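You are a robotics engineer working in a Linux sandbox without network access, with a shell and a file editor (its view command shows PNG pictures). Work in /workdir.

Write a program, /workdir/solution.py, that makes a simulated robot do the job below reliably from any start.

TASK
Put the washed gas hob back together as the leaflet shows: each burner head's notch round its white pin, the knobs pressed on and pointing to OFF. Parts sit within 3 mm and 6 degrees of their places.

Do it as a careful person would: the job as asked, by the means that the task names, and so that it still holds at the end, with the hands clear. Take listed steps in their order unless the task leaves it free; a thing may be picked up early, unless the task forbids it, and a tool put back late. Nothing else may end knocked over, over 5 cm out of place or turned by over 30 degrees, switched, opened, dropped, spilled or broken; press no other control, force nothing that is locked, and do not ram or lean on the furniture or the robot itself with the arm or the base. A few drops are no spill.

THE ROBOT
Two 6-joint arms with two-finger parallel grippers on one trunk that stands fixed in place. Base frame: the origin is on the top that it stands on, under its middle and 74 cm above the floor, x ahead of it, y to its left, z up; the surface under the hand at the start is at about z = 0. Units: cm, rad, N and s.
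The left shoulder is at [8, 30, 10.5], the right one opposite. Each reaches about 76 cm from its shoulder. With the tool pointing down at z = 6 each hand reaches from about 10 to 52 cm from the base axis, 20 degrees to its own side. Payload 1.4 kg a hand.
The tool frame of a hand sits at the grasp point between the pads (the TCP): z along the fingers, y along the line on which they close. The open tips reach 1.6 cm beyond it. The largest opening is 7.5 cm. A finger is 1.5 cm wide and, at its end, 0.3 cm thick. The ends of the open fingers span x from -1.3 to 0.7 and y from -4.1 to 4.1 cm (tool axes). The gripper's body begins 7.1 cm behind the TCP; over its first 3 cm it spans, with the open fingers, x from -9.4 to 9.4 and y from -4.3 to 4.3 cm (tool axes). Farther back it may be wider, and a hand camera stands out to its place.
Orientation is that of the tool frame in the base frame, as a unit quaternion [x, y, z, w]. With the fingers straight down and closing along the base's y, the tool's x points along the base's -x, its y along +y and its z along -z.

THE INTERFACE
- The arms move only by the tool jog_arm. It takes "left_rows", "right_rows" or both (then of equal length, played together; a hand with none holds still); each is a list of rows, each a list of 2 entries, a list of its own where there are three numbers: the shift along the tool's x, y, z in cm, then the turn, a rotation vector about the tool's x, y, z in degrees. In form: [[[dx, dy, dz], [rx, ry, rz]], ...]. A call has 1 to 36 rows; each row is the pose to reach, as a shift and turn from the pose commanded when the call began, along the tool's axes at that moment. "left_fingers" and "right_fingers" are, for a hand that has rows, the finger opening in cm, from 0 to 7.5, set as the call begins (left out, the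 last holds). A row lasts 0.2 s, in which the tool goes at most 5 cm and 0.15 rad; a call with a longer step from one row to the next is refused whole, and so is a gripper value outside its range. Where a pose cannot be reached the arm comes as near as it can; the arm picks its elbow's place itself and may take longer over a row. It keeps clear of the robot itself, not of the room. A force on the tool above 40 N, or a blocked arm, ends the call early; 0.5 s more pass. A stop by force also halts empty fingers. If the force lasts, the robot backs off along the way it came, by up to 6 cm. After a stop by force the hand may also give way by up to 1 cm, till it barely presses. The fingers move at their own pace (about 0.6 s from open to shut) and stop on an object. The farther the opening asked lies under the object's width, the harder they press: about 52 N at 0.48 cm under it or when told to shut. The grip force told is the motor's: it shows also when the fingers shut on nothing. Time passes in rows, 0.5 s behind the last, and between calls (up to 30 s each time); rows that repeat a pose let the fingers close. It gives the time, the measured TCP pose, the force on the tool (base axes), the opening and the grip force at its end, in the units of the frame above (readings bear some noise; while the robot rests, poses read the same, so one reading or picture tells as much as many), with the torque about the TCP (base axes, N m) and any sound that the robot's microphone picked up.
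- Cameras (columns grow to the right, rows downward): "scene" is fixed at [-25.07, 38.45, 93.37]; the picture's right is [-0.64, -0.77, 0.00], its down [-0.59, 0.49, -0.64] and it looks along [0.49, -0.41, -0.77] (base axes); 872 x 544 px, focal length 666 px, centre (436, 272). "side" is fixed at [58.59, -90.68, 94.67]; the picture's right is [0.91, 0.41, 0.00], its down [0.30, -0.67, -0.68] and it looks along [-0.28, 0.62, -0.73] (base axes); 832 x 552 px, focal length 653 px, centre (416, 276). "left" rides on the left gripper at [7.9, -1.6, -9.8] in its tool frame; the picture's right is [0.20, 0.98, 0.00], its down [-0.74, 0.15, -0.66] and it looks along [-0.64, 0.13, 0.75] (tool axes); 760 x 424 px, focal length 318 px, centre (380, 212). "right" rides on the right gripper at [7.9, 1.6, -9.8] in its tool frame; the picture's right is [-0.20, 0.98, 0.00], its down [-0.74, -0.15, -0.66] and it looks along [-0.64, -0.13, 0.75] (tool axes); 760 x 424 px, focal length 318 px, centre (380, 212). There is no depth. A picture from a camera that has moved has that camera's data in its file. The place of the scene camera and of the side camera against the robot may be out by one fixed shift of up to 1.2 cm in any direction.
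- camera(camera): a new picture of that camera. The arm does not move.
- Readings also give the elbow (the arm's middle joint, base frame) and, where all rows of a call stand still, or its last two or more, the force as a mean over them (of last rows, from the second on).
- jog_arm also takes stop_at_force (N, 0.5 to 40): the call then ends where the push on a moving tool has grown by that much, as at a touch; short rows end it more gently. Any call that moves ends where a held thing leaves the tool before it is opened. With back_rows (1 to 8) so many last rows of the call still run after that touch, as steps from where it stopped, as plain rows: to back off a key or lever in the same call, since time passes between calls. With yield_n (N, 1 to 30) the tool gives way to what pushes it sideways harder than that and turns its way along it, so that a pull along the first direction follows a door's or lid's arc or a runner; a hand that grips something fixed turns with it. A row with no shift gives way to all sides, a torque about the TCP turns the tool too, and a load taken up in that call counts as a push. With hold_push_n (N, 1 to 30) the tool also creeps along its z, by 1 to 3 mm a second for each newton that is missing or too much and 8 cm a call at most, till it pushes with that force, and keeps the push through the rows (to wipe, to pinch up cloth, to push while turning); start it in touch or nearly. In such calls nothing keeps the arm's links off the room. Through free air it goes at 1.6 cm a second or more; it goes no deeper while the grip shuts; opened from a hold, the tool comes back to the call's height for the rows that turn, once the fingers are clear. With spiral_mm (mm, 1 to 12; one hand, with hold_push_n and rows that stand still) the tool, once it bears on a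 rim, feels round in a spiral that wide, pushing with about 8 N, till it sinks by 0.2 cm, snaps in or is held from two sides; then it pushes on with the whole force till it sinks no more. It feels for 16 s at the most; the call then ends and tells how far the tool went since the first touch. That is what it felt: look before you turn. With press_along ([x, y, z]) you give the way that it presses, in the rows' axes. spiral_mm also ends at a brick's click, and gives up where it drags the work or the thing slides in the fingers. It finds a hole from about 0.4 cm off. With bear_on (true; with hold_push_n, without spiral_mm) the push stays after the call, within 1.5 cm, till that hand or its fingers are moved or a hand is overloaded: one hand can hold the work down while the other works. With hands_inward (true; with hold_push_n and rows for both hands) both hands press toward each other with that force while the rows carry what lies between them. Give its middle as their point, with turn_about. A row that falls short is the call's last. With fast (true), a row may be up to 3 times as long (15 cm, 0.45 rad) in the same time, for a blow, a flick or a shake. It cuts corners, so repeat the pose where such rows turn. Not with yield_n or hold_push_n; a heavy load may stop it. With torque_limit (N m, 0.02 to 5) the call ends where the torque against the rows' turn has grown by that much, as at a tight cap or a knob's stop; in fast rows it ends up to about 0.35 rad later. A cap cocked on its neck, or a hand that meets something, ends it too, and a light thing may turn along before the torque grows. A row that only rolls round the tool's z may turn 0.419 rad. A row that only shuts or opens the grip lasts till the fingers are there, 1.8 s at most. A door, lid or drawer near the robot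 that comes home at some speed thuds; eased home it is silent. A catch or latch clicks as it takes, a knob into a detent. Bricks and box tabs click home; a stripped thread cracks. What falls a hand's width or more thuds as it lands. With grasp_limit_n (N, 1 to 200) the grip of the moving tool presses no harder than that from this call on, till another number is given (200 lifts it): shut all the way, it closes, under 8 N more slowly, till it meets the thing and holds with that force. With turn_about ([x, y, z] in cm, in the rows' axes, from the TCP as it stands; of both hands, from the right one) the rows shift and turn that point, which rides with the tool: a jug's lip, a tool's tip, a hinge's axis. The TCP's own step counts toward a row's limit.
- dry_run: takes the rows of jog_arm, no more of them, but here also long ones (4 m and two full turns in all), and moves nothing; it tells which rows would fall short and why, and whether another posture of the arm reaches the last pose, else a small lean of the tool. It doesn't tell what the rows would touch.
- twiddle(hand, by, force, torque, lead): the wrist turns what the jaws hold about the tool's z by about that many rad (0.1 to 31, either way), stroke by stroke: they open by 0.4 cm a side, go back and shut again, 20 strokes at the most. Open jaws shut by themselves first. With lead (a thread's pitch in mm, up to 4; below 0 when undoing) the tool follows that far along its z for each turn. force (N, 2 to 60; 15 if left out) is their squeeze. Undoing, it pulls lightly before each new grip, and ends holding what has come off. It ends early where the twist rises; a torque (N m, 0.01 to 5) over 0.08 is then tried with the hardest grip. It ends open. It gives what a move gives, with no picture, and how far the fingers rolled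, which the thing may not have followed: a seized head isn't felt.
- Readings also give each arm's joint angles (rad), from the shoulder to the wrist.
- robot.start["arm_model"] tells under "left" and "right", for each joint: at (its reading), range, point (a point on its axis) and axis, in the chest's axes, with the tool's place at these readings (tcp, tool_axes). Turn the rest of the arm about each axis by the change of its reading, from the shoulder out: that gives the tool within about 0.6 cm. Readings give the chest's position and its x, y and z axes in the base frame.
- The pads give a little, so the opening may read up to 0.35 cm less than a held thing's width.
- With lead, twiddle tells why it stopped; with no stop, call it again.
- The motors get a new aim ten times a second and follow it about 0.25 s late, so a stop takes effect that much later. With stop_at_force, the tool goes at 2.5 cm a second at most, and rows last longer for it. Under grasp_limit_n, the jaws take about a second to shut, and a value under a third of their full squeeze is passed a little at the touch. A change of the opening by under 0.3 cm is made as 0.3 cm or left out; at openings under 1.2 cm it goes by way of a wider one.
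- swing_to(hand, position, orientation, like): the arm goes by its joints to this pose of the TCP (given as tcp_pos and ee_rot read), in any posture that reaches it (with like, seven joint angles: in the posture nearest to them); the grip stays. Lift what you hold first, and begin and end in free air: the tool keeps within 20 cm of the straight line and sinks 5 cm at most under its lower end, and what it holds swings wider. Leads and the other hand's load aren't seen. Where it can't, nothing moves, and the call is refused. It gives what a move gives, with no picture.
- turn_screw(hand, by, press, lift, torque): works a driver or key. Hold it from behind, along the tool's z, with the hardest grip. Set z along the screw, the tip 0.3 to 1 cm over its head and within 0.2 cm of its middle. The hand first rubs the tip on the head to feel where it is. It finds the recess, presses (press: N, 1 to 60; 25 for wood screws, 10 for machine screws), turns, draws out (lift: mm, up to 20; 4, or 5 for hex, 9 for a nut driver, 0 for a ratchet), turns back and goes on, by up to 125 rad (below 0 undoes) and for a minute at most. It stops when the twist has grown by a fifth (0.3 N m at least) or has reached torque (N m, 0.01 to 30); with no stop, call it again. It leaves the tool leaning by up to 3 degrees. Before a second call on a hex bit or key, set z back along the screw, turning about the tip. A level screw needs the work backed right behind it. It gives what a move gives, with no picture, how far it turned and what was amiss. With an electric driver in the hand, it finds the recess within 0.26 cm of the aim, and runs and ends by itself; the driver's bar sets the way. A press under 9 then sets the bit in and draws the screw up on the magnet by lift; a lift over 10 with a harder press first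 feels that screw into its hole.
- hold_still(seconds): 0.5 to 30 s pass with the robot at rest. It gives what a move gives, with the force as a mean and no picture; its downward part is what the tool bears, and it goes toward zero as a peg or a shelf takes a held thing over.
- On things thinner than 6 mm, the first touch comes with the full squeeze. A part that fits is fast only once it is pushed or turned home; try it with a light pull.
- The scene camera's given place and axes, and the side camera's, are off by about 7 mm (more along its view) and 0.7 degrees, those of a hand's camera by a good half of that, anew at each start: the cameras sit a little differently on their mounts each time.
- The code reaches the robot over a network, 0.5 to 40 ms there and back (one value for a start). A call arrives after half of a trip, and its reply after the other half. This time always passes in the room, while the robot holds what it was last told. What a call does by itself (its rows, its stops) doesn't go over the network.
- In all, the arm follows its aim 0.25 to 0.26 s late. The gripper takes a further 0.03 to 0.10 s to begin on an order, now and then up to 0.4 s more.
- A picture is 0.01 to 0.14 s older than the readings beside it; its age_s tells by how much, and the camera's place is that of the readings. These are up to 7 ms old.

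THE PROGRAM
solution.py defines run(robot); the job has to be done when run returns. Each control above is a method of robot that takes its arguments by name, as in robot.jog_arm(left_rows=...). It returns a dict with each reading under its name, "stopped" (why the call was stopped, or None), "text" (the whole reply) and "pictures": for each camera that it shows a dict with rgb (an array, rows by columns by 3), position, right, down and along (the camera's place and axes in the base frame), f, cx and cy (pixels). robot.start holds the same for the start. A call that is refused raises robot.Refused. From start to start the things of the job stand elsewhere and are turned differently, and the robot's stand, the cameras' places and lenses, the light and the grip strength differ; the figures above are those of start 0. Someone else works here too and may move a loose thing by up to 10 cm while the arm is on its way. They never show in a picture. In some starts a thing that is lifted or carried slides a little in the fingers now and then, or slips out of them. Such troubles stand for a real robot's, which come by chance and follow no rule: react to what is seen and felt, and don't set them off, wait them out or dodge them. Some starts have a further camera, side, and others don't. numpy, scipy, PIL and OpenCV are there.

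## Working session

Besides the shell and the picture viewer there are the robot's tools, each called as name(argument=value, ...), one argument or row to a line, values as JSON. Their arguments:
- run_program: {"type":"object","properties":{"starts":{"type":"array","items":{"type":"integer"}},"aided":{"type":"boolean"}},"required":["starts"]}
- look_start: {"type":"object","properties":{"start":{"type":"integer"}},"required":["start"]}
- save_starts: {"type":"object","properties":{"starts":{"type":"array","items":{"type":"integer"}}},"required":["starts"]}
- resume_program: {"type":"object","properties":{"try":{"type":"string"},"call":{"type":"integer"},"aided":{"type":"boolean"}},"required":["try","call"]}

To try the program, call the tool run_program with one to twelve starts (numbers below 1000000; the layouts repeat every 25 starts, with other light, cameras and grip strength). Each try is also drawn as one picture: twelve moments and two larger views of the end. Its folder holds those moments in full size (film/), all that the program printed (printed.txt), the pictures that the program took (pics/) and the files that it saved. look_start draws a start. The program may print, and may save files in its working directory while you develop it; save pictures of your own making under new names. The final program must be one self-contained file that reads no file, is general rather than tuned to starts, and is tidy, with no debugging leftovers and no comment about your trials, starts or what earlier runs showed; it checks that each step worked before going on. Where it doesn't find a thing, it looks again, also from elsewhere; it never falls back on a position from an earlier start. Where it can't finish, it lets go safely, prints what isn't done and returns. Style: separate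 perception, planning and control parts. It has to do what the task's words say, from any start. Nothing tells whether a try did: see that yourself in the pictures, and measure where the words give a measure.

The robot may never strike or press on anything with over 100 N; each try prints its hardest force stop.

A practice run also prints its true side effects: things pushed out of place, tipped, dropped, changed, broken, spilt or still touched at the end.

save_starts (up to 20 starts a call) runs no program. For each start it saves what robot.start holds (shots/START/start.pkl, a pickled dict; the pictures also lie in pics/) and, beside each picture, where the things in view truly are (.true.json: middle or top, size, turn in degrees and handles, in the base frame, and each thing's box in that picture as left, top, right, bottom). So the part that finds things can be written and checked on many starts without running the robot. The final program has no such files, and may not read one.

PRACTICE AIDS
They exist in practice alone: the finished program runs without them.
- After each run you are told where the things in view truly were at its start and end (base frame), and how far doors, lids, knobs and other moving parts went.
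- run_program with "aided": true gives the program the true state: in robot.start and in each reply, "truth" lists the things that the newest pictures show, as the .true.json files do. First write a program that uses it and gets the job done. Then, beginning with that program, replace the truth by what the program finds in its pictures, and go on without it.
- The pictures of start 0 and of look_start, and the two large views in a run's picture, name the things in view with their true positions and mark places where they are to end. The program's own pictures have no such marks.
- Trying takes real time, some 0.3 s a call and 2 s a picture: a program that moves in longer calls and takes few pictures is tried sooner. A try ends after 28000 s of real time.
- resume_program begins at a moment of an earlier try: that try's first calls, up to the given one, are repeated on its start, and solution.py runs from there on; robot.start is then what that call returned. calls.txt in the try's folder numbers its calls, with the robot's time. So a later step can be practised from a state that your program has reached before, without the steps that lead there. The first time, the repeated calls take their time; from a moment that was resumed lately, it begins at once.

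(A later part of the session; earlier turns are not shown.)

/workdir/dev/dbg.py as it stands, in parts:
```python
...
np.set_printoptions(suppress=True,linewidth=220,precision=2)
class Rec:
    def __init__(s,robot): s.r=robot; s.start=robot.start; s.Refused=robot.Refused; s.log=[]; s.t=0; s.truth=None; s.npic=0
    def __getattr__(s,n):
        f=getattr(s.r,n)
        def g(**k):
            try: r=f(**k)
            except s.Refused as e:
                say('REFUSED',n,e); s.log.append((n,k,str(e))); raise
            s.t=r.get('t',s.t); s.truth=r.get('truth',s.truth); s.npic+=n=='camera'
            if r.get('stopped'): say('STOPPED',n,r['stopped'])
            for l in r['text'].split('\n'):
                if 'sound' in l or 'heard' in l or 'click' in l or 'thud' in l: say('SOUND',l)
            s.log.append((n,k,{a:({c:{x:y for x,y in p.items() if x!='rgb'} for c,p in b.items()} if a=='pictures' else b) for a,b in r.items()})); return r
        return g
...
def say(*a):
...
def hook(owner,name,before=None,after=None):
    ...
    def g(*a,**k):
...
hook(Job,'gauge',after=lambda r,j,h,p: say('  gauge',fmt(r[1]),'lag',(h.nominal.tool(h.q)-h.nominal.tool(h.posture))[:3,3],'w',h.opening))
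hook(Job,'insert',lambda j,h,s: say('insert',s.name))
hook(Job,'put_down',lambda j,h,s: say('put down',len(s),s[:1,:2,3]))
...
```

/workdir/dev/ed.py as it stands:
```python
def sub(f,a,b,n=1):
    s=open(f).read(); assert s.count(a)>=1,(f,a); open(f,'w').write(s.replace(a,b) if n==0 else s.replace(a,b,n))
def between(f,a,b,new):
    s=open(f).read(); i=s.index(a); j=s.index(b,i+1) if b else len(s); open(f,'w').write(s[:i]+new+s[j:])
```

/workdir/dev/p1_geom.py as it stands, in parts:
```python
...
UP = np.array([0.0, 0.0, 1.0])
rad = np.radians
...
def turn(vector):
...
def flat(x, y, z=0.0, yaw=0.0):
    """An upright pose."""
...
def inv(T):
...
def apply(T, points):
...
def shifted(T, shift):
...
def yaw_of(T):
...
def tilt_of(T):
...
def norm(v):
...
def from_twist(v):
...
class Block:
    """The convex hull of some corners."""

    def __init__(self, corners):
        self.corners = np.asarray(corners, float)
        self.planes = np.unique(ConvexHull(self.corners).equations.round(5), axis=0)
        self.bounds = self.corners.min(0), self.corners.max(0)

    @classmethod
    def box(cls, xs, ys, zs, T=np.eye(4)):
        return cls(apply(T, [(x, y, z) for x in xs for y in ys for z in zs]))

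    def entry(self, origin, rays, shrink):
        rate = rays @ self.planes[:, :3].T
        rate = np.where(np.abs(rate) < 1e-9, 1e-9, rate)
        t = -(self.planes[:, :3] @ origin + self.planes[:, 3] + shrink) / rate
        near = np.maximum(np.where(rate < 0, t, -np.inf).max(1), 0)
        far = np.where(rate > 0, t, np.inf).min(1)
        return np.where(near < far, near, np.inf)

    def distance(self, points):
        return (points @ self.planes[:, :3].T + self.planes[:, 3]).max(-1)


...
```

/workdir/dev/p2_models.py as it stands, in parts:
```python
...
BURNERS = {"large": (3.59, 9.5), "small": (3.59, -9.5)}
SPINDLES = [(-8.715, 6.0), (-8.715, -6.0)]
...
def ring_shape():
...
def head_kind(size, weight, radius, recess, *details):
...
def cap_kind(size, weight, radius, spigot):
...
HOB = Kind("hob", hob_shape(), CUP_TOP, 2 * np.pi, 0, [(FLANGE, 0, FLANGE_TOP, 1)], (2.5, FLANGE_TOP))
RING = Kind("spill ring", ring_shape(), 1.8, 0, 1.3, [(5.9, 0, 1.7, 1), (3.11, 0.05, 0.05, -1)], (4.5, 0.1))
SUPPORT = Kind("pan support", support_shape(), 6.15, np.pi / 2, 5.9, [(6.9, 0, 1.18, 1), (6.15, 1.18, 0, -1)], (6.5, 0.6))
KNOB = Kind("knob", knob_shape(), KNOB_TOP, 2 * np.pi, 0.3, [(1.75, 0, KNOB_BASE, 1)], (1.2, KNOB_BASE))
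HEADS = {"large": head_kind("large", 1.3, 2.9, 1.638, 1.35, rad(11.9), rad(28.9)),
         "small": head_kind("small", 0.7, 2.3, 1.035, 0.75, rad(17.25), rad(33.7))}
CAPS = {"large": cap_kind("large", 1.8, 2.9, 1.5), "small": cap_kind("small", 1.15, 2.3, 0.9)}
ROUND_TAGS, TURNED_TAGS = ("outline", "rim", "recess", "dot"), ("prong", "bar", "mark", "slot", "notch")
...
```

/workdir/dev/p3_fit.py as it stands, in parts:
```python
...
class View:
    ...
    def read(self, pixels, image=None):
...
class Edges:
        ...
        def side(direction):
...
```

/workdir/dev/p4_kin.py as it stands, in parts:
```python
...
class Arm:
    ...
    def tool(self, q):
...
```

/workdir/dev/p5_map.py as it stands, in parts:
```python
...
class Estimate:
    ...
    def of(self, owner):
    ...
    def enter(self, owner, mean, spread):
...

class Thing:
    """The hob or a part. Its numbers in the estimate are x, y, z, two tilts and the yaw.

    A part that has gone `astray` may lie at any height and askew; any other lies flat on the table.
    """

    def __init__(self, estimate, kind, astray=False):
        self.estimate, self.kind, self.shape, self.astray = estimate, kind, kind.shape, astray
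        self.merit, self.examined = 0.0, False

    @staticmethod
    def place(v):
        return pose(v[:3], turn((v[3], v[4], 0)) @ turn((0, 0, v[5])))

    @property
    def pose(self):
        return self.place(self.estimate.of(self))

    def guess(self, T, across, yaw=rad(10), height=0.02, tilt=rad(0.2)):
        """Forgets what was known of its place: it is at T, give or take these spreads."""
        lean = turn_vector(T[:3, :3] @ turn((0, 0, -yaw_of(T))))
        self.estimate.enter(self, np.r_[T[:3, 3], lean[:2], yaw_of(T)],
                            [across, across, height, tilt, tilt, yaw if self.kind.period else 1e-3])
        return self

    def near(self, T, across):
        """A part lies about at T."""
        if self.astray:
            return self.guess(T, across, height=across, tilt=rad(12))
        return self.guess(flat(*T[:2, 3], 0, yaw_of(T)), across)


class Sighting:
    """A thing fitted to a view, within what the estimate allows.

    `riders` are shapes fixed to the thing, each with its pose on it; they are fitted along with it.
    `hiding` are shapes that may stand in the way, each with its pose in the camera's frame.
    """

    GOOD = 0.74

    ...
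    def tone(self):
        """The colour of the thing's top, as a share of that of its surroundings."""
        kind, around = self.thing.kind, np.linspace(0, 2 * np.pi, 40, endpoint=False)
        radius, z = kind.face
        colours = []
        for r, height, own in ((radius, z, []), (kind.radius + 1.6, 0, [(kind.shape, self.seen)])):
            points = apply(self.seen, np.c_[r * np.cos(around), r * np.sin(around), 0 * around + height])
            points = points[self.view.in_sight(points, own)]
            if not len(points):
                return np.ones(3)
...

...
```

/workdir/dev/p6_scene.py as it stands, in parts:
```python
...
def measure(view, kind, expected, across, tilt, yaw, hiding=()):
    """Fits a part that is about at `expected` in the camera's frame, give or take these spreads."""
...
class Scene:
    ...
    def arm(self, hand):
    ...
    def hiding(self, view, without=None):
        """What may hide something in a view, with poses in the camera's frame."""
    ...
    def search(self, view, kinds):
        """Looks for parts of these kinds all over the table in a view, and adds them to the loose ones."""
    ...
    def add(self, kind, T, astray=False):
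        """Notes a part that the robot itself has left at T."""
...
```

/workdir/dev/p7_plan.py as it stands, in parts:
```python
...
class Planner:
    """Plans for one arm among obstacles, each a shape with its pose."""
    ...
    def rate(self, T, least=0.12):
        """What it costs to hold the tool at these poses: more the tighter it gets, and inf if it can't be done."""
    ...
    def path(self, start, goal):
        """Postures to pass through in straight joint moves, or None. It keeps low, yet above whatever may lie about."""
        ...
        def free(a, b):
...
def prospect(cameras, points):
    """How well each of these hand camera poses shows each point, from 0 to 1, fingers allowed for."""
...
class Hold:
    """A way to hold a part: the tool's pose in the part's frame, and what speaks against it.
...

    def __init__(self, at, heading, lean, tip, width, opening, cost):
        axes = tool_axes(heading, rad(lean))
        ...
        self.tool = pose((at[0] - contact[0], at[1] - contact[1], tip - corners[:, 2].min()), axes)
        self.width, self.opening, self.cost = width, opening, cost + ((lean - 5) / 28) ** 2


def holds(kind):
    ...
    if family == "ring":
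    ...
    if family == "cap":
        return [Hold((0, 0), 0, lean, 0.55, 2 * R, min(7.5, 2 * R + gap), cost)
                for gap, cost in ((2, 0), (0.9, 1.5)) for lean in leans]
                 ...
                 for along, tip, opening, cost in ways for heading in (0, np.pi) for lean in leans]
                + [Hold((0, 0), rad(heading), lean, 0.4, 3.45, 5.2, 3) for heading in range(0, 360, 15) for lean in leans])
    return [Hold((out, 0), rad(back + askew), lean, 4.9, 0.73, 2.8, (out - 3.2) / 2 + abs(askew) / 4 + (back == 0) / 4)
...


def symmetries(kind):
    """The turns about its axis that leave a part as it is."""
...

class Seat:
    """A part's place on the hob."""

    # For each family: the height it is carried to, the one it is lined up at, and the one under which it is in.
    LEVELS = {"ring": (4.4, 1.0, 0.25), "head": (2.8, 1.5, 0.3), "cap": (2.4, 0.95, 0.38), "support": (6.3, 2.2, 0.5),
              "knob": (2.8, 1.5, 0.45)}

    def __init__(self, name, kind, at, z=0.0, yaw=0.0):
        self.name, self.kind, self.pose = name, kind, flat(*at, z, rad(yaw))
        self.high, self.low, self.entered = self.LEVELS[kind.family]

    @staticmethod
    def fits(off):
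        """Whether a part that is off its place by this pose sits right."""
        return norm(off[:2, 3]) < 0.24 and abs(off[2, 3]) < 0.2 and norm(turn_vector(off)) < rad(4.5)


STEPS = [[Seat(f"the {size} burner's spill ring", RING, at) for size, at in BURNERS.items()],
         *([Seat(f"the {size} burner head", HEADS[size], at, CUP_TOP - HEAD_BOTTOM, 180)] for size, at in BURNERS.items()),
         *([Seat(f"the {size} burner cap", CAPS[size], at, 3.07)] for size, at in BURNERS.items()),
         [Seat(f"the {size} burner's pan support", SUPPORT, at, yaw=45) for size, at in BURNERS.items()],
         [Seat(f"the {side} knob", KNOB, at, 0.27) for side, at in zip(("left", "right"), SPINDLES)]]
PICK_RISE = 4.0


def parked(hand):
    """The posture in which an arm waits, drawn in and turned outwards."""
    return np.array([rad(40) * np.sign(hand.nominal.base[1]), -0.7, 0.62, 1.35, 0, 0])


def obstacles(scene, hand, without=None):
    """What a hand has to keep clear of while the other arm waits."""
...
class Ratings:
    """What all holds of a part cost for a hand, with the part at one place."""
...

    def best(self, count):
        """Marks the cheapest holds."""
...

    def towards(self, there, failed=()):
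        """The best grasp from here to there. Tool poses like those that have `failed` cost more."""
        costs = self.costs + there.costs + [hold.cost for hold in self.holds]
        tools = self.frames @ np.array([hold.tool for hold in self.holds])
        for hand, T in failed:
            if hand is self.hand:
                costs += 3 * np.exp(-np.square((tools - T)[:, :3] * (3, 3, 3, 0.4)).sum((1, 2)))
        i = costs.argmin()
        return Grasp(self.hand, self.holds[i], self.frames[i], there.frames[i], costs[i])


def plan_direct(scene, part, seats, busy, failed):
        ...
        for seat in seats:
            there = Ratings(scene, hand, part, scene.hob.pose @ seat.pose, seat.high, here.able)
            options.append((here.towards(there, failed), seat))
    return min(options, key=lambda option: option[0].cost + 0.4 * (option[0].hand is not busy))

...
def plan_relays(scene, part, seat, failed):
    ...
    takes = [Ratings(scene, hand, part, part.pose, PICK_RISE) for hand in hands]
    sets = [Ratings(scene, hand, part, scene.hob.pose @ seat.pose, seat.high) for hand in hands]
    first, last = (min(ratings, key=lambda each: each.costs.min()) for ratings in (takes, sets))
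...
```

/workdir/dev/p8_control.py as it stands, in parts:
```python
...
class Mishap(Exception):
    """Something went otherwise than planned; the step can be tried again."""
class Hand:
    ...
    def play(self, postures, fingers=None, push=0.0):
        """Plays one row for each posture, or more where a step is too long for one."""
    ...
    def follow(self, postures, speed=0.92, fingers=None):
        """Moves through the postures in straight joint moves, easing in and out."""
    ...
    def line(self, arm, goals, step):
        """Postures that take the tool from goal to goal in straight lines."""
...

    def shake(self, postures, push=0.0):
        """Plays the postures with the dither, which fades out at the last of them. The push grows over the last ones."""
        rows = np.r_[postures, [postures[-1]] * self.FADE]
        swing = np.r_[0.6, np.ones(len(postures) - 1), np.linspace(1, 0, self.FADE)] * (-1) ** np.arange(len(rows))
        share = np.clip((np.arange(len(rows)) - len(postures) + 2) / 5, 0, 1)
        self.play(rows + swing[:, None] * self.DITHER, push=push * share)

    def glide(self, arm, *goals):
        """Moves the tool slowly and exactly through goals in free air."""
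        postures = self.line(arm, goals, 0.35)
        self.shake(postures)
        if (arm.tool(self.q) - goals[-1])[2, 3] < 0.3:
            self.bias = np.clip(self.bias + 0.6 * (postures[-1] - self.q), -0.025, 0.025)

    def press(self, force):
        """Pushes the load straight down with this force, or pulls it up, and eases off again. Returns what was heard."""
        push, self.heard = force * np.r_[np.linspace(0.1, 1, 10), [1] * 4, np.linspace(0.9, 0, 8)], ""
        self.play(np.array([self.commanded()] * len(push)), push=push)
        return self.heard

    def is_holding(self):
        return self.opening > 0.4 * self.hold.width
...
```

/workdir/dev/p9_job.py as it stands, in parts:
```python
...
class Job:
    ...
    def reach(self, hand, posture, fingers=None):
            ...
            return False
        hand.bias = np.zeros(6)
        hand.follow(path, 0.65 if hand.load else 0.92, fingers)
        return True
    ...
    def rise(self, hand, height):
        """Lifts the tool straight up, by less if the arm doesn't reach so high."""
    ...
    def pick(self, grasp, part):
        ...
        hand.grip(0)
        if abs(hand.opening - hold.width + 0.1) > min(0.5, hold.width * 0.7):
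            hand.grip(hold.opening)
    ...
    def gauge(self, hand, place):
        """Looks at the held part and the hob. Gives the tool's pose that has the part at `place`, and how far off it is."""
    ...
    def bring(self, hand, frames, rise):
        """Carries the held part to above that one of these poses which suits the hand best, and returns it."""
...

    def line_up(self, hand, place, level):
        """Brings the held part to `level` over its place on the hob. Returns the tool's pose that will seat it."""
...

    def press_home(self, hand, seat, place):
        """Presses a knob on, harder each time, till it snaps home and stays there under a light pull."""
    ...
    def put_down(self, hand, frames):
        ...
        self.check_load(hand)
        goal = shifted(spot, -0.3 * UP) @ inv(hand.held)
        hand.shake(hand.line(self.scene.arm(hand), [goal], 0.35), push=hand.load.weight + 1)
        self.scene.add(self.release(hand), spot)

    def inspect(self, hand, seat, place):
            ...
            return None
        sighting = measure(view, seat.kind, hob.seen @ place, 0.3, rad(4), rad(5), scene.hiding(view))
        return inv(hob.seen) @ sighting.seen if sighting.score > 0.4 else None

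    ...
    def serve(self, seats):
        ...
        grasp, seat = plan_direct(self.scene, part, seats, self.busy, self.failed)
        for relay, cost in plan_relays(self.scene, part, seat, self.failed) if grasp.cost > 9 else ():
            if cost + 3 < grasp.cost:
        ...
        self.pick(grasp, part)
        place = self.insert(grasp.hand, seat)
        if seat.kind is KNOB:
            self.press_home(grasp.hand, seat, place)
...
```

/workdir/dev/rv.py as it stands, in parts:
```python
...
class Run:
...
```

```bash
cd /workdir/dev; for r in 015_start0 015_start3 016_start0 016_start2; do echo $r; awk '/insert the (left|right) knob/{f=1} /CONFIRMED|MISHAP/{if(f)print; f=0} f' ../runs/$r/trace.txt | grep -E "gauge|insert|press|MISHAP|CONF|SOUND" | cut -d']' -f2 | cut -c1-60 | head -32; done
```

```text
015_start0
 insert the right knob
   gauge (-0.50 -0.16 3.01 | -0.1 0.4 -0.7) lag [-0.48 -0.13
   gauge (-0.04 0.04 1.83 | 0.1 0.1 0.3) lag [-0.06 -0.02  0
   gauge (-0.05 -0.04 0.39 | -0.1 -0.1 -0.1) lag [-0.01 -0.0
   press 8 [-0.    0.02  0.02 -0.05  0.01 -0.  
   gauge (-0.04 -0.05 0.40 | -0.1 -0.1 -0.1) lag [-0.02 -0.0
   press 12 [-0.    0.03  0.03 -0.08  0.01 -0.  
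   gauge (-0.03 -0.05 0.39 | -0.1 -0.2 -0.1) lag [-0.01 -0.0
   press 16 [-0.    0.04  0.04 -0.1   0.02 -0.  
 SOUND heard: snap
   gauge (-0.04 -0.01 0.28 | 0.2 -0.4 0.0) lag [-0.01 -0.01 
   press 22 [-0.    0.06  0.05 -0.14  0.02 -0.  
   gauge (-0.04 -0.01 0.28 | 0.2 -0.4 -0.2) lag [-0.01  0.01
   press 28 [-0.    0.08  0.06 -0.18  0.03 -0.01
   gauge (-0.04 -0.01 0.26 | 0.0 -0.2 -0.2) lag [-0.03 -0.01
 MISHAP in serve the right knob doesn't go home
 insert the right knob
   gauge (-0.06 -0.09 3.30 | 0.5 0.9 0.9) lag [-0.03 -0.05  
   gauge (0.01 0.03 1.84 | 0.0 0.1 0.0) lag [ 0.   -0.02  0.
   gauge (-0.02 -0.01 0.36 | 0.1 -0.2 -0.0) lag [-0.02 -0.03
   press 8 [-0.    0.02  0.02 -0.01 -0.01 -0.  
   gauge (-0.02 0.00 0.36 | 0.2 -0.0 -0.1) lag [-0.03 -0.01 
   press 12 [-0.    0.03  0.03 -0.02 -0.01 -0.  
   gauge (-0.02 0.00 0.36 | 0.1 -0.1 -0.2) lag [-0.03 -0.01 
   press 16 [-0.    0.04  0.05 -0.03 -0.01 -0.  
 SOUND heard: snap
   gauge (-0.04 0.02 0.25 | 0.2 0.0 -0.1) lag [-0.04  0.02  
   press 22 [-0.    0.06  0.06 -0.04 -0.02 -0.  
   gauge (-0.05 0.02 0.25 | 0.1 -0.1 0.0) lag [-0.06  0.05  
   press 28 [-0.    0.08  0.08 -0.05 -0.03 -0.  
   gauge (-0.04 0.02 0.24 | 0.2 -0.0 0.3) lag [-0.06  0.05  
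 MISHAP in serve the right knob doesn't go home
015_start3
 insert the right knob
   gauge (0.01 0.12 3.08 | -0.6 0.7 0.3) lag [0.02 0.04 0.06
   gauge (-0.01 -0.08 1.72 | 0.2 0.0 -0.1) lag [-0.01 -0.05 
   gauge (0.02 0.00 0.31 | 0.1 -0.7 -0.2) lag [ 0.02 -0.01  
   press 8 [-0.    0.02  0.02 -0.    0.    0.  
   gauge (0.04 0.01 0.31 | 0.1 -0.8 -0.3) lag [0.04 0.03 0.4
   press 12 [-0.    0.03  0.04 -0.01  0.    0.  
   gauge (0.04 0.01 0.31 | 0.1 -0.7 -0.3) lag [0.04 0.02 0.4
   press 16 [-0.    0.04  0.05 -0.01  0.    0.  
   gauge (0.04 0.01 0.31 | 0.1 -0.6 -0.3) lag [0.04 0.04 0.4
   press 22 [-0.    0.06  0.07 -0.01  0.01  0.  
 SOUND heard: snap
   gauge (0.01 0.00 0.19 | -0.1 -0.5 -0.5) lag [0.   0.01 0.
   press 28 [-0.    0.08  0.08 -0.02  0.01  0.  
   gauge (0.00 0.00 0.19 | -0.1 -0.4 -0.6) lag [0.   0.01 0.
 MISHAP in serve the right knob doesn't go home
 insert the right knob
   gauge (0.07 -0.07 3.08 | 0.4 1.0 -0.1) lag [ 0.06 -0.08  
   gauge (-0.12 0.01 1.68 | -0.4 -0.1 -0.2) lag [-0.08  0.05
   gauge (-0.00 0.01 1.83 | -0.2 -0.0 -0.2) lag [-0.02 -0.02
   gauge (-0.00 -0.02 0.32 | -0.0 -0.3 -0.2) lag [-0.01 -0.0
   press 8 [-0.    0.02  0.02 -0.    0.    0.  
   gauge (0.01 -0.02 0.32 | -0.1 -0.3 -0.1) lag [ 0.   -0.01
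   press 12 [-0.    0.03  0.04 -0.    0.01  0.  
   gauge (0.01 -0.01 0.32 | -0.2 -0.3 -0.3) lag [ 0.01 -0.  
   press 16 [-0.    0.04  0.05 -0.01  0.01  0.  
 SOUND heard: snap
   gauge (-0.01 0.00 0.20 | -0.2 -0.2 -0.4) lag [0.02 0.   0
   press 22 [-0.    0.06  0.07 -0.01  0.01  0.  
   gauge (-0.02 0.00 0.20 | -0.2 0.1 -0.5) lag [0.03 0.   0.
   press 28 [-0.    0.08  0.09 -0.01  0.01  0.  
   gauge (-0.02 0.00 0.20 | -0.2 0.3 -0.2) lag [ 0.03 -0.03 
016_start0
 insert the right knob
   gauge (-0.34 -0.26 2.93 | 0.3 0.1 -1.2) lag [-0.31 -0.15 
   gauge (-0.21 -0.04 1.47 | -0.2 0.4 0.0) lag [-0.17 -0.04 
   gauge (-0.00 0.06 1.45 | 0.1 0.1 0.3) lag [ 0.04  0.03 -0
   gauge (-0.06 -0.02 0.15 | -0.2 -0.2 -0.2) lag [-0.01 -0.0
   press 19 [-0.    0.05  0.04 -0.12  0.02 -0.  
   press 25 [-0.    0.07  0.06 -0.15  0.03 -0.01
   press 31 [-0.    0.08  0.07 -0.19  0.03 -0.01
   press -4 [ 0.   -0.01 -0.01  0.02 -0.    0.  
   gauge (-0.09 -0.03 0.20 | -0.1 -0.1 0.2) lag [-0.06 -0.02
 MISHAP in serve the right knob doesn't go home
 insert the right knob
   gauge (-0.47 -0.38 2.82 | -0.4 0.4 -0.5) lag [-0.44 -0.22
   gauge (-0.03 -0.00 1.46 | 0.0 -0.2 -0.1) lag [-0.01 -0.03
   gauge (-0.03 0.01 0.11 | 0.1 -0.5 0.1) lag [-0.02 -0.1   
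   press 19 [-0.    0.05  0.05 -0.04 -0.02 -0.  
 SOUND heard: snap
   press -4 [ 0.   -0.01 -0.01  0.01  0.    0.  
   gauge (-0.04 0.01 -0.01 | 0.1 -0.1 0.1) lag [-0.04 -0.04 
 CONFIRMED the right knob (-0.02 0.01 -0.05 | 0.1 -0.0 -0.6)
 insert the left knob
   gauge (0.35 0.43 3.14 | -0.3 -0.0 1.5) lag [0.13 0.36 0.3
   gauge (-0.09 -0.16 1.47 | -0.4 -0.3 0.2) lag [-0.06 -0.11
   gauge (-0.12 0.02 1.50 | -0.2 0.0 -0.6) lag [-0.02  0.04 
   gauge (-0.00 0.01 0.01 | 0.0 0.1 -0.3) lag [0.05 0.06 0.1
   press 19 [-0.    0.11  0.07  0.07 -0.23  0.  
 SOUND heard: snap
   press -4 [ 0.   -0.02 -0.01 -0.01  0.05 -0.  
   gauge (0.01 -0.00 -0.03 | 0.8 0.0 -0.1) lag [0.06 0.01 0.
 CONFIRMED the left knob (-0.02 -0.01 -0.17 | 0.8 -0.0 1.1)
016_start2
 insert the right knob
   gauge (-0.28 0.13 3.08 | 1.0 1.2 0.5) lag [-0.26  0.14  0
   gauge (0.22 -0.18 1.74 | 0.5 0.3 -0.1) lag [ 0.2  -0.1   
   gauge (-0.05 -0.08 1.65 | 0.0 0.3 -0.3) lag [-0.02 -0.07 
   gauge (0.01 0.03 0.01 | 0.4 -0.0 0.0) lag [0.01 0.   0.18
   press 19 [-0.    0.05  0.05 -0.08 -0.04  0.  
 SOUND heard: snap
   press -4 [ 0.   -0.01 -0.01  0.02  0.01 -0.  
   gauge (0.00 0.02 -0.11 | 0.8 0.4 0.1) lag [-0.    0.03  0
 CONFIRMED the right knob (-0.00 0.01 -0.08 | 0.4 0.0 1.1)
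 insert the left knob
   gauge (0.07 -0.15 3.09 | 0.0 -0.6 1.0) lag [-0.02 -0.19  
   gauge (0.12 -0.29 1.80 | 0.2 0.6 -0.4) lag [ 0.14 -0.2   
   gauge (0.12 -0.12 1.75 | 0.3 0.5 -0.1) lag [ 0.15 -0.17  
   gauge (0.04 -0.14 1.61 | 0.1 0.0 -0.0) lag [ 0.06 -0.08  
   gauge (-0.01 -0.02 -0.00 | 0.2 -0.1 0.0) lag [0.03 0.02 0
   press 19 [-0.    0.06  0.04 -0.13 -0.05  0.  
 SOUND heard: snap
   press -4 [ 0.   -0.01 -0.01  0.03  0.01 -0.  
   gauge (0.00 -0.00 -0.12 | 0.2 0.1 0.1) lag [ 0.03 -0.04  
 CONFIRMED the left knob (0.00 -0.00 -0.11 | 0.1 0.4 0.1)
```

```bash
cd /workdir/dev; cat > v1.py <<'E'
from rv import *
import re
rows=[]
pts=np.array([(*at,1) for at in list(BURNERS.values())+SPINDLES]+[(x,y,0) for x in (-12,0,12) for y in (-18,-6,6,18) if x or abs(y)>10])
for s in range(6):
    r=Run(f'016_start{s}'); L=open(r.dir+'/trace.txt').read().split('\n')
    first=False
    for i,l in enumerate(L):
        if '] insert' in l: first=0; name=l.split('insert')[1]
        m=re.match(r'\[\d+ c\d+ p(\d+) t\d+\]     hob (.*)',l)
        if m and first is not False and first<2:
            first+=1
            sn=r.snaps[int(m[1])-1]
            if not sn['hand'] or not sn['hand']['load']: continue
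            cam=sn['camera']; T=cam@inv(sn['hand']['mount'])
            vis=prospect(cam[None],apply(sn['hob'],pts)).mean()
            rows.append((round(vis,2),s,int(m[1]),name[5:30],round(np.degrees(np.pi-tilt_of(T))),m[2]))
rows.sort()
seen=set()
for r in rows:
    k=(r[0],r[1],r[3])
    if k not in seen and (r[0]<0.3 or 'None' in r[-1]): print(r)
    seen.add(k)
print(len(rows),np.quantile([r[0] for r in rows],[.25,.5,.75,1]))
E
python3 v1.py | head -50
```

```text
(np.float64(0.0), 0, 133, "large burner's pan suppor", 56, 'None')
(np.float64(0.0), 0, 255, "small burner's pan suppor", 60, 'sc 0.79 n 146 sur 3.0')
(np.float64(0.0), 2, 216, "large burner's pan suppor", 53, 'None')
(np.float64(0.0), 2, 340, "small burner's pan suppor", 60, 'sc 0.72 n 78 sur 1.1')
(np.float64(0.01), 2, 282, "large burner's pan suppor", 57, 'sc 0.71 n 256 sur 2.4')
(np.float64(0.02), 3, 36, "large burner's spill ring", 36, 'sc 0.77 n 226 sur 3.6')
(np.float64(0.02), 5, 108, "small burner's pan suppor", 54, 'None')
(np.float64(0.03), 1, 63, "large burner's spill ring", 30, 'sc 0.82 n 189 sur 2.3')
(np.float64(0.03), 2, 92, 'large burner head', 40, 'sc 0.76 n 326 sur 0.9')
(np.float64(0.03), 2, 381, "large burner's pan suppor", 51, 'sc 0.63 n 156 sur 1.5')
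(np.float64(0.03), 3, 72, 'large burner head', 41, 'sc 0.70 n 326 sur 1.4')
(np.float64(0.04), 0, 140, "large burner's pan suppor", 47, 'sc 0.73 n 365 sur 1.8')
(np.float64(0.04), 2, 41, 'large burner head', 40, 'sc 0.76 n 324 sur 2.1')
(np.float64(0.04), 3, 51, 'large burner head', 40, 'sc 0.72 n 319 sur 1.5')
(np.float64(0.05), 0, 168, "large burner's pan suppor", 47, 'sc 0.76 n 211 sur 1.4')
(np.float64(0.05), 2, 19, "small burner's spill ring", 19, 'sc 0.86 n 235 sur 0.9')
(np.float64(0.05), 2, 380, "large burner's pan suppor", 51, 'sc 0.62 n 81 sur 1.6')
(np.float64(0.06), 0, 169, "large burner's pan suppor", 47, 'sc 0.72 n 299 sur 1.1')
(np.float64(0.06), 2, 116, 'large burner head', 41, 'sc 0.79 n 348 sur 1.6')
(np.float64(0.06), 2, 401, "small burner's pan suppor", 45, 'sc 0.73 n 217 sur 2.8')
(np.float64(0.06), 5, 212, "large burner's pan suppor", 48, 'None')
(np.float64(0.07), 0, 104, "large burner's pan suppor", 42, 'sc 0.75 n 235 sur 1.6')
(np.float64(0.07), 2, 348, "large burner's pan suppor", 43, 'sc 0.77 n 232 sur 1.7')
(np.float64(0.07), 5, 143, "small burner's pan suppor", 31, 'None')
(np.float64(0.07), 5, 218, "large burner's pan suppor", 43, 'None')
(np.float64(0.08), 0, 139, "large burner's pan suppor", 47, 'sc 0.77 n 288 sur 1.7')
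(np.float64(0.08), 2, 40, 'large burner head', 39, 'sc 0.78 n 365 sur 3.2')
(np.float64(0.08), 2, 157, "large burner's pan suppor", 42, 'sc 0.76 n 238 sur 2.1')
(np.float64(0.08), 3, 50, 'large burner head', 40, 'sc 0.78 n 346 sur 1.9')
(np.float64(0.09), 0, 67, 'small burner cap', 31, 'sc 0.79 n 428 sur 1.5')
(np.float64(0.09), 0, 105, "large burner's pan suppor", 42, 'sc 0.73 n 313 sur 0.9')
(np.float64(0.09), 2, 63, 'large burner head', 41, 'sc 0.80 n 331 sur 1.0')
(np.float64(0.09), 2, 349, "large burner's pan suppor", 42, 'sc 0.76 n 322 sur 1.5')
(np.float64(0.09), 5, 179, "small burner's pan suppor", 41, 'sc 0.62 n 61 sur 1.1')
(np.float64(0.1), 0, 31, "large burner's spill ring", 16, 'sc 0.86 n 301 sur 1.0')
(np.float64(0.1), 0, 76, "large burner's pan suppor", 42, 'sc 0.76 n 326 sur 3.3')
(np.float64(0.1), 2, 30, "large burner's spill ring", 15, 'sc 0.82 n 293 sur 1.3')
(np.float64(0.1), 2, 158, "large burner's pan suppor", 43, 'sc 0.74 n 321 sur 2.6')
(np.float64(0.1), 5, 46, "large burner's spill ring", 15, 'sc 0.82 n 281 sur 1.2')
(np.float64(0.11), 5, 180, "small burner's pan suppor", 42, 'sc 0.70 n 158 sur 0.8')
(np.float64(0.12), 1, 53, "small burner's spill ring", 6, 'sc 0.87 n 276 sur 2.6')
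(np.float64(0.12), 2, 414, "large burner's pan suppor", 41, 'sc 0.66 n 169 sur 1.8')
(np.float64(0.12), 4, 26, "small burner's spill ring", 21, 'sc 0.87 n 112 sur 1.5')
(np.float64(0.13), 0, 22, "small burner's spill ring", 20, 'sc 0.88 n 109 sur 1.1')
(np.float64(0.13), 0, 75, "large burner's pan suppor", 41, 'sc 0.74 n 242 sur 3.6')
(np.float64(0.14), 1, 62, "large burner's spill ring", 30, 'sc 0.79 n 192 sur 2.7')
(np.float64(0.14), 2, 222, "large burner's pan suppor", 38, 'sc 0.77 n 316 sur 1.2')
(np.float64(0.14), 3, 35, "large burner's spill ring", 36, 'sc 0.71 n 244 sur 4.3')
(np.float64(0.14), 4, 35, "large burner's spill ring", 20, 'sc 0.84 n 160 sur 2.0')
(np.float64(0.14), 4, 55, 'small burner head', 9, 'sc 0.76 n 344 sur 1.3')
```

```bash
cd /workdir/dev; mkdir -p bak/v2; cp p*_*.py dbg.py bak/v2/; cat > /tmp/e.py <<'E'
import sys; sys.path.insert(0,'/workdir/dev')
from ed import *
# weights
sub('p2_models.py','ring_shape(), 1.8, 0, 1.3,','ring_shape(), 1.8, 0, 1.1,')
sub('p2_models.py','np.pi / 2, 5.9, [','np.pi / 2, 4.7, [')
sub('p2_models.py','2 * np.pi, 0.3, [(1.75','2 * np.pi, 0.2, [(1.75')
sub('p2_models.py','head_kind("large", 1.3,','head_kind("large", 1.2,')
sub('p2_models.py','cap_kind("large", 1.8,','cap_kind("large", 1.6,')
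sub('p2_models.py','cap_kind("small", 1.15,','cap_kind("small", 0.9,')
# Thing with own axes
between('p5_map.py','class Thing:','class Sighting:','''class Thing:
    """The hob or a part. Its numbers in the estimate are its place and how it is turned from its first guess.

    A part that has gone `astray` may lie at any height and askew; any other lies flat on the table.
    """

    def __init__(self, estimate, kind, astray=False):
        self.estimate, self.kind, self.shape, self.astray = estimate, kind, kind.shape, astray
        self.axes, self.merit, self.examined = np.eye(3), 0.0, False

    def place(self, v):
        return pose(v[:3], self.axes @ turn(v[3:]))

    @property
    def pose(self):
        return self.place(self.estimate.of(self))

    def guess(self, T, across, yaw=rad(10), height=0.02, tilt=rad(0.2)):
        """Forgets what was known of its place: it is at T, give or take these spreads."""
        self.axes = T[:3, :3]
        self.estimate.enter(self, np.r_[T[:3, 3], 0, 0, 0],
                            [across, across, height, tilt, tilt, yaw if self.kind.period else 1e-3])
        return self

    def near(self, T, across):
        """A part lies about at T."""
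        if self.astray:
            return self.guess(T, across, height=0.6, tilt=rad(10))
        return self.guess(flat(*T[:2, 3], 0, yaw_of(T)), across)


''')
sub('p5_map.py','(kind.radius + 1.6, 0, [(kind.shape, self.seen)])','(around_it, 0, [(kind.shape, self.seen)])')
sub('p5_map.py','''        radius, z = kind.face
''','''        (radius, z), around_it = kind.face, kind.radius + (5 if self.thing.astray else 1.6)
''')
# seats
between('p7_plan.py','class Seat:','STEPS =','''class Seat:
    """A part's place on the hob."""

    # For each family: the heights it is carried to and lined up at, that of the rim it has to pass, the one under
    # which it is in, and the degrees it is canted by on the way in (below 0 if it goes round the rim, not into it).
    ENTRIES = {"ring": (4.4, 1.1, 0.44, 0.25, -3), "head": (2.8, 1.7, 1.17, 0.3, 6), "cap": (2.4, 1.15, 0.66, 0.42, 6),
               "support": (6.3, 2.4, 1.73, 0.5, -2.5), "knob": (2.8, 1.5, 1.0, 0.45, 0)}

    def __init__(self, name, kind, at, z=0.0, yaw=0.0):
        self.name, self.kind, self.pose = name, kind, flat(*at, z, rad(yaw))
        self.high, self.low, self.rim, self.entered, self.cant = self.ENTRIES[kind.family]

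    def fits(self, off):
        """Whether a part that is off its place by this pose sits right. All but a support are centred by their seat."""
        return (norm(off[:2, 3]) < (0.22 if self.kind is SUPPORT else 0.3) and -0.35 < off[2, 3] < 0.25
                and tilt_of(off) < rad(4.5) and abs(yaw_of(off)) < rad(4))

    def way_in(self, heading):
        """Poses, from the seat, that work a part in though it is a few millimetres off.

        It comes down canted and to one side, so that its lower edge dips past the rim. It is drawn across till
        that edge meets the wall, which centres it, and is then righted.
        """
        along = turn((0, 0, heading))[:, 0]
        stages = ((-0.3, self.low, 1), (-0.3, self.rim - 0.1, 1), (0.55, self.rim - 0.3, 1), (0.3, 0.1, 0.3), (0, -0.15, 0))
        return np.array([pose(aside * along + z * UP, turn(np.cross(UP, along) * rad(self.cant) * share))
                         for aside, z, share in stages])


''')
sub('p7_plan.py','''        self.width, self.opening, self.cost = width, opening, cost + ((lean - 5) / 28) ** 2
''','''        self.width, self.opening, self.cost = width, opening, cost + ((lean - 5) / 28) ** 2
        self.seating_cost = (max(0, lean - 25) / 10) ** 2 if seats else np.inf
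''')
sub('p7_plan.py','def __init__(self, at, heading, lean, tip, width, opening, cost):','def __init__(self, at, heading, lean, tip, width, opening, cost, seats=True):')
sub('p7_plan.py','lean, 0.4, 3.45, 5.2, 3) for','lean, 0.4, 3.45, 5.2, 3, False) for')
sub('p7_plan.py','Hold((0, 0), 0, lean, 0.55, 2 * R,','Hold((0, 0), 0, lean, 0.62, 2 * R,')
sub('p7_plan.py','''    def best(self, count):''','''    @classmethod
    def at_seat(cls, scene, hand, part, seat, chosen=None):
        ratings = cls(scene, hand, part, scene.hob.pose @ seat.pose, seat.high, chosen)
        ratings.costs += [hold.seating_cost for hold in ratings.holds]
        ratings.able = np.isfinite(ratings.costs)
        return ratings

    def best(self, count):''')
sub('p7_plan.py','''            there = Ratings(scene, hand, part, scene.hob.pose @ seat.pose, seat.high, here.able)
            options.append((here.towards(there, failed), seat))''','''            options.append((here.towards(Ratings.at_seat(scene, hand, part, seat, here.able), failed), seat))''')
sub('p7_plan.py','sets = [Ratings(scene, hand, part, scene.hob.pose @ seat.pose, seat.high) for hand in hands]','sets = [Ratings.at_seat(scene, hand, part, seat) for hand in hands]')
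sub('p7_plan.py','''        tools = self.frames @ np.array([hold.tool for hold in self.holds])
        for hand, T in failed:
            if hand is self.hand:
                costs += 3 * np.exp(-np.square((tools - T)[:, :3] * (3, 3, 3, 0.4)).sum((1, 2)))
''','''        tools = np.array([self.frames, there.frames]) @ np.array([hold.tool for hold in self.holds])
        for hand, T in failed:
            if hand is self.hand:
                costs += 3 * np.exp(-np.square((tools - T)[..., :3, :] * (2, 2, 2, 0.3)).sum((2, 3))).sum(0)
''')
# control
between('p8_control.py','    def shake(self','    def press(self','''    def shake(self, postures, push=0.0):
        """Plays the postures with the dither, which fades out at the last of them. Each may have its own push."""
        index = np.minimum(np.arange(len(postures) + self.FADE), len(postures) - 1)
        swing = np.r_[0.6, np.ones(len(postures) - 1), np.linspace(1, 0, self.FADE)] * (-1) ** np.arange(len(index))
        self.play(postures[index] + swing[:, None] * self.DITHER, push=np.broadcast_to(push, len(postures))[index])

    def glide(self, arm, *goals):
        """Moves the tool slowly and exactly through goals in free air."""
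        postures = self.line(arm, goals, 0.35)
        self.shake(postures)
        self.bias = np.clip(self.bias + 0.6 * (postures[-1] - self.q), -0.025, 0.025)

    def bear_down(self, arm, goals, touch):
        """Takes the load through goals. Under the height `touch` it pushes lightly, and at the end it lets its weight rest."""
        postures = self.line(arm, goals, 0.14)
        heights = (arm.tool(postures) @ self.held)[:, 2, 3]
        push = 1.3 * np.clip((touch + 0.3 - heights) / 0.4, 0, 1)
        rest = np.linspace(1.3, self.load.weight + 1, 3 + int(self.load.weight))
        self.shake(np.r_[postures, [postures[-1]] * len(rest)], np.r_[push, rest])

''')
# job
sub('p9_job.py','''        hand.bias = np.zeros(6)
        hand.follow(path''','''        hand.bias /= 2
        hand.follow(path''')
sub('p9_job.py','if abs(hand.opening - hold.width + 0.1) > min(0.5, hold.width * 0.7):','if not max(0.12, hold.width - 0.6) < hand.opening < hold.width + 0.45:')
between('p9_job.py','    def line_up(self','    def press_home','''    def line_up(self, hand, place, level, within):
        """Brings the held part to `level` over its place on the hob. Returns the tool's pose that will seat it."""
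        for count in range(5):
            goal, off = self.gauge(hand, place)
            if norm(off[:2]) < within + 0.03 * count and off[2] < level + 0.4 and norm(off[3:]) < rad(2):
                break
            hand.glide(self.scene.arm(hand), shifted(goal, max(off[2], level) * UP), shifted(goal, level * UP))
        return goal

    def insert(self, hand, seat):
        """Works the held part into its seat and sees that it went in. If not, it tries from another side."""
        scene, tried = self.scene, np.zeros(8)
        place = inv(scene.hob.pose) @ self.bring(hand, scene.hob.pose @ seat.pose @ symmetries(seat.kind), seat.high)
        for attempt in range(4):
            straight = not seat.cant and attempt < 2
            goal = self.line_up(hand, place, seat.low, 0.1 if straight else 0.17)
            ways = goal @ hand.held @ np.array([seat.way_in(a) for a in rad(range(0, 360, 45))]) @ inv(hand.held)
            costs = Planner(scene.arm(hand), obstacles(scene, hand), hand.opening).rate(ways[:, 1], -0.5) + tried
            tried += np.roll([2, 1, 0, 0, 0, 0, 0, 1], costs.argmin())
            way = ways[costs.argmin()]
            if straight or np.isinf(costs.min()):
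                way = [shifted(goal, seat.low * UP), way[-1]]
            hand.bear_down(scene.arm(hand), way, (goal @ hand.held)[2, 3] + seat.rim)
            off = self.gauge(hand, place)[1]
            if off[2] < seat.entered and seat.fits(from_twist(off * (1, 1, 0, 0, 0, 1))):
                return place
            self.rise(hand, seat.low - off[2])
        raise Mishap(f"{seat.name} doesn't go in")

''')
sub('p9_job.py','''        goal = shifted(spot, -0.3 * UP) @ inv(hand.held)
        hand.shake(hand.line(self.scene.arm(hand), [goal], 0.35), push=hand.load.weight + 1)
''','''        hand.bear_down(self.scene.arm(hand), [shifted(spot, -0.2 * UP) @ inv(hand.held)], spot[2, 3])
''')
sub('p9_job.py','''        sighting = measure(view, seat.kind, hob.seen @ place, 0.3, rad(4), rad(5), scene.hiding(view))
''','''        snug, free = (measure(view, seat.kind, hob.seen @ place, across, angle, angle, scene.hiding(view))
                      for across, angle in ((0.08, rad(1.2)), (0.4, rad(6))))
        sighting = snug if snug.score > free.score - 0.06 else free
''')
sub('p9_job.py','if grasp.cost > 9 else ():','if grasp.cost > 7 else ():')
sub('p9_job.py','''        place = self.insert(grasp.hand, seat)
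''','''        self.failed.append((grasp.hand, grasp.goal @ grasp.hold.tool))
        place = self.insert(grasp.hand, seat)
''')
# dev cap
sub('dbg.py','''        def g(**k):
            try: r=f(**k)''','''        def g(**k):
            if s.t>CAP: raise RuntimeError('cap')
            try: r=f(**k)''')
sub('dbg.py','class Rec:','CAP=1300\nclass Rec:')
sub('dbg.py',"hook(Job,'insert',","hook(Hand,'bear_down',lambda h,a,g,t: say('  bear down',len(g)))\nhook(Job,'insert',")
E
python3 /tmp/e.py && python3 build.py dbg.py && cat > sm <<'E'
#!/usr/bin/env python3
# sm BATCH : one summary line for each run
import sys,glob,re
for d in sorted(glob.glob(f'/workdir/runs/{sys.argv[1]}_*'),key=lambda d:int(d.split('start')[1])):
    try: L=open(d+'/trace.txt').read().split('\n')
    except OSError: print(d,'no trace'); continue
    t=re.findall(r' t(\d+)\]',L[-2]); s=''
    for l in L:
        if '] pick' in l: s+=' '+l.split('] pick ')[1][0]+re.search(r'lean (-?\d+)',l)[1]
        if 'bear down' in l: s+='.'
        if 'put down' in l: s+='v'
        if 'CONFIRMED' in l: s+='+'
        if 'MISHAP' in l: s+='!'
    print(d.split('_')[-1],'t',*t,'ok',s.count('+'),s)
    for l in L:
        if 'MISHAP' in l or 'Error' in l: print('     ',re.sub(r'^\[\d+ ','[',l)[:130])
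E
chmod +x sm
```

```text
2168 lines
```

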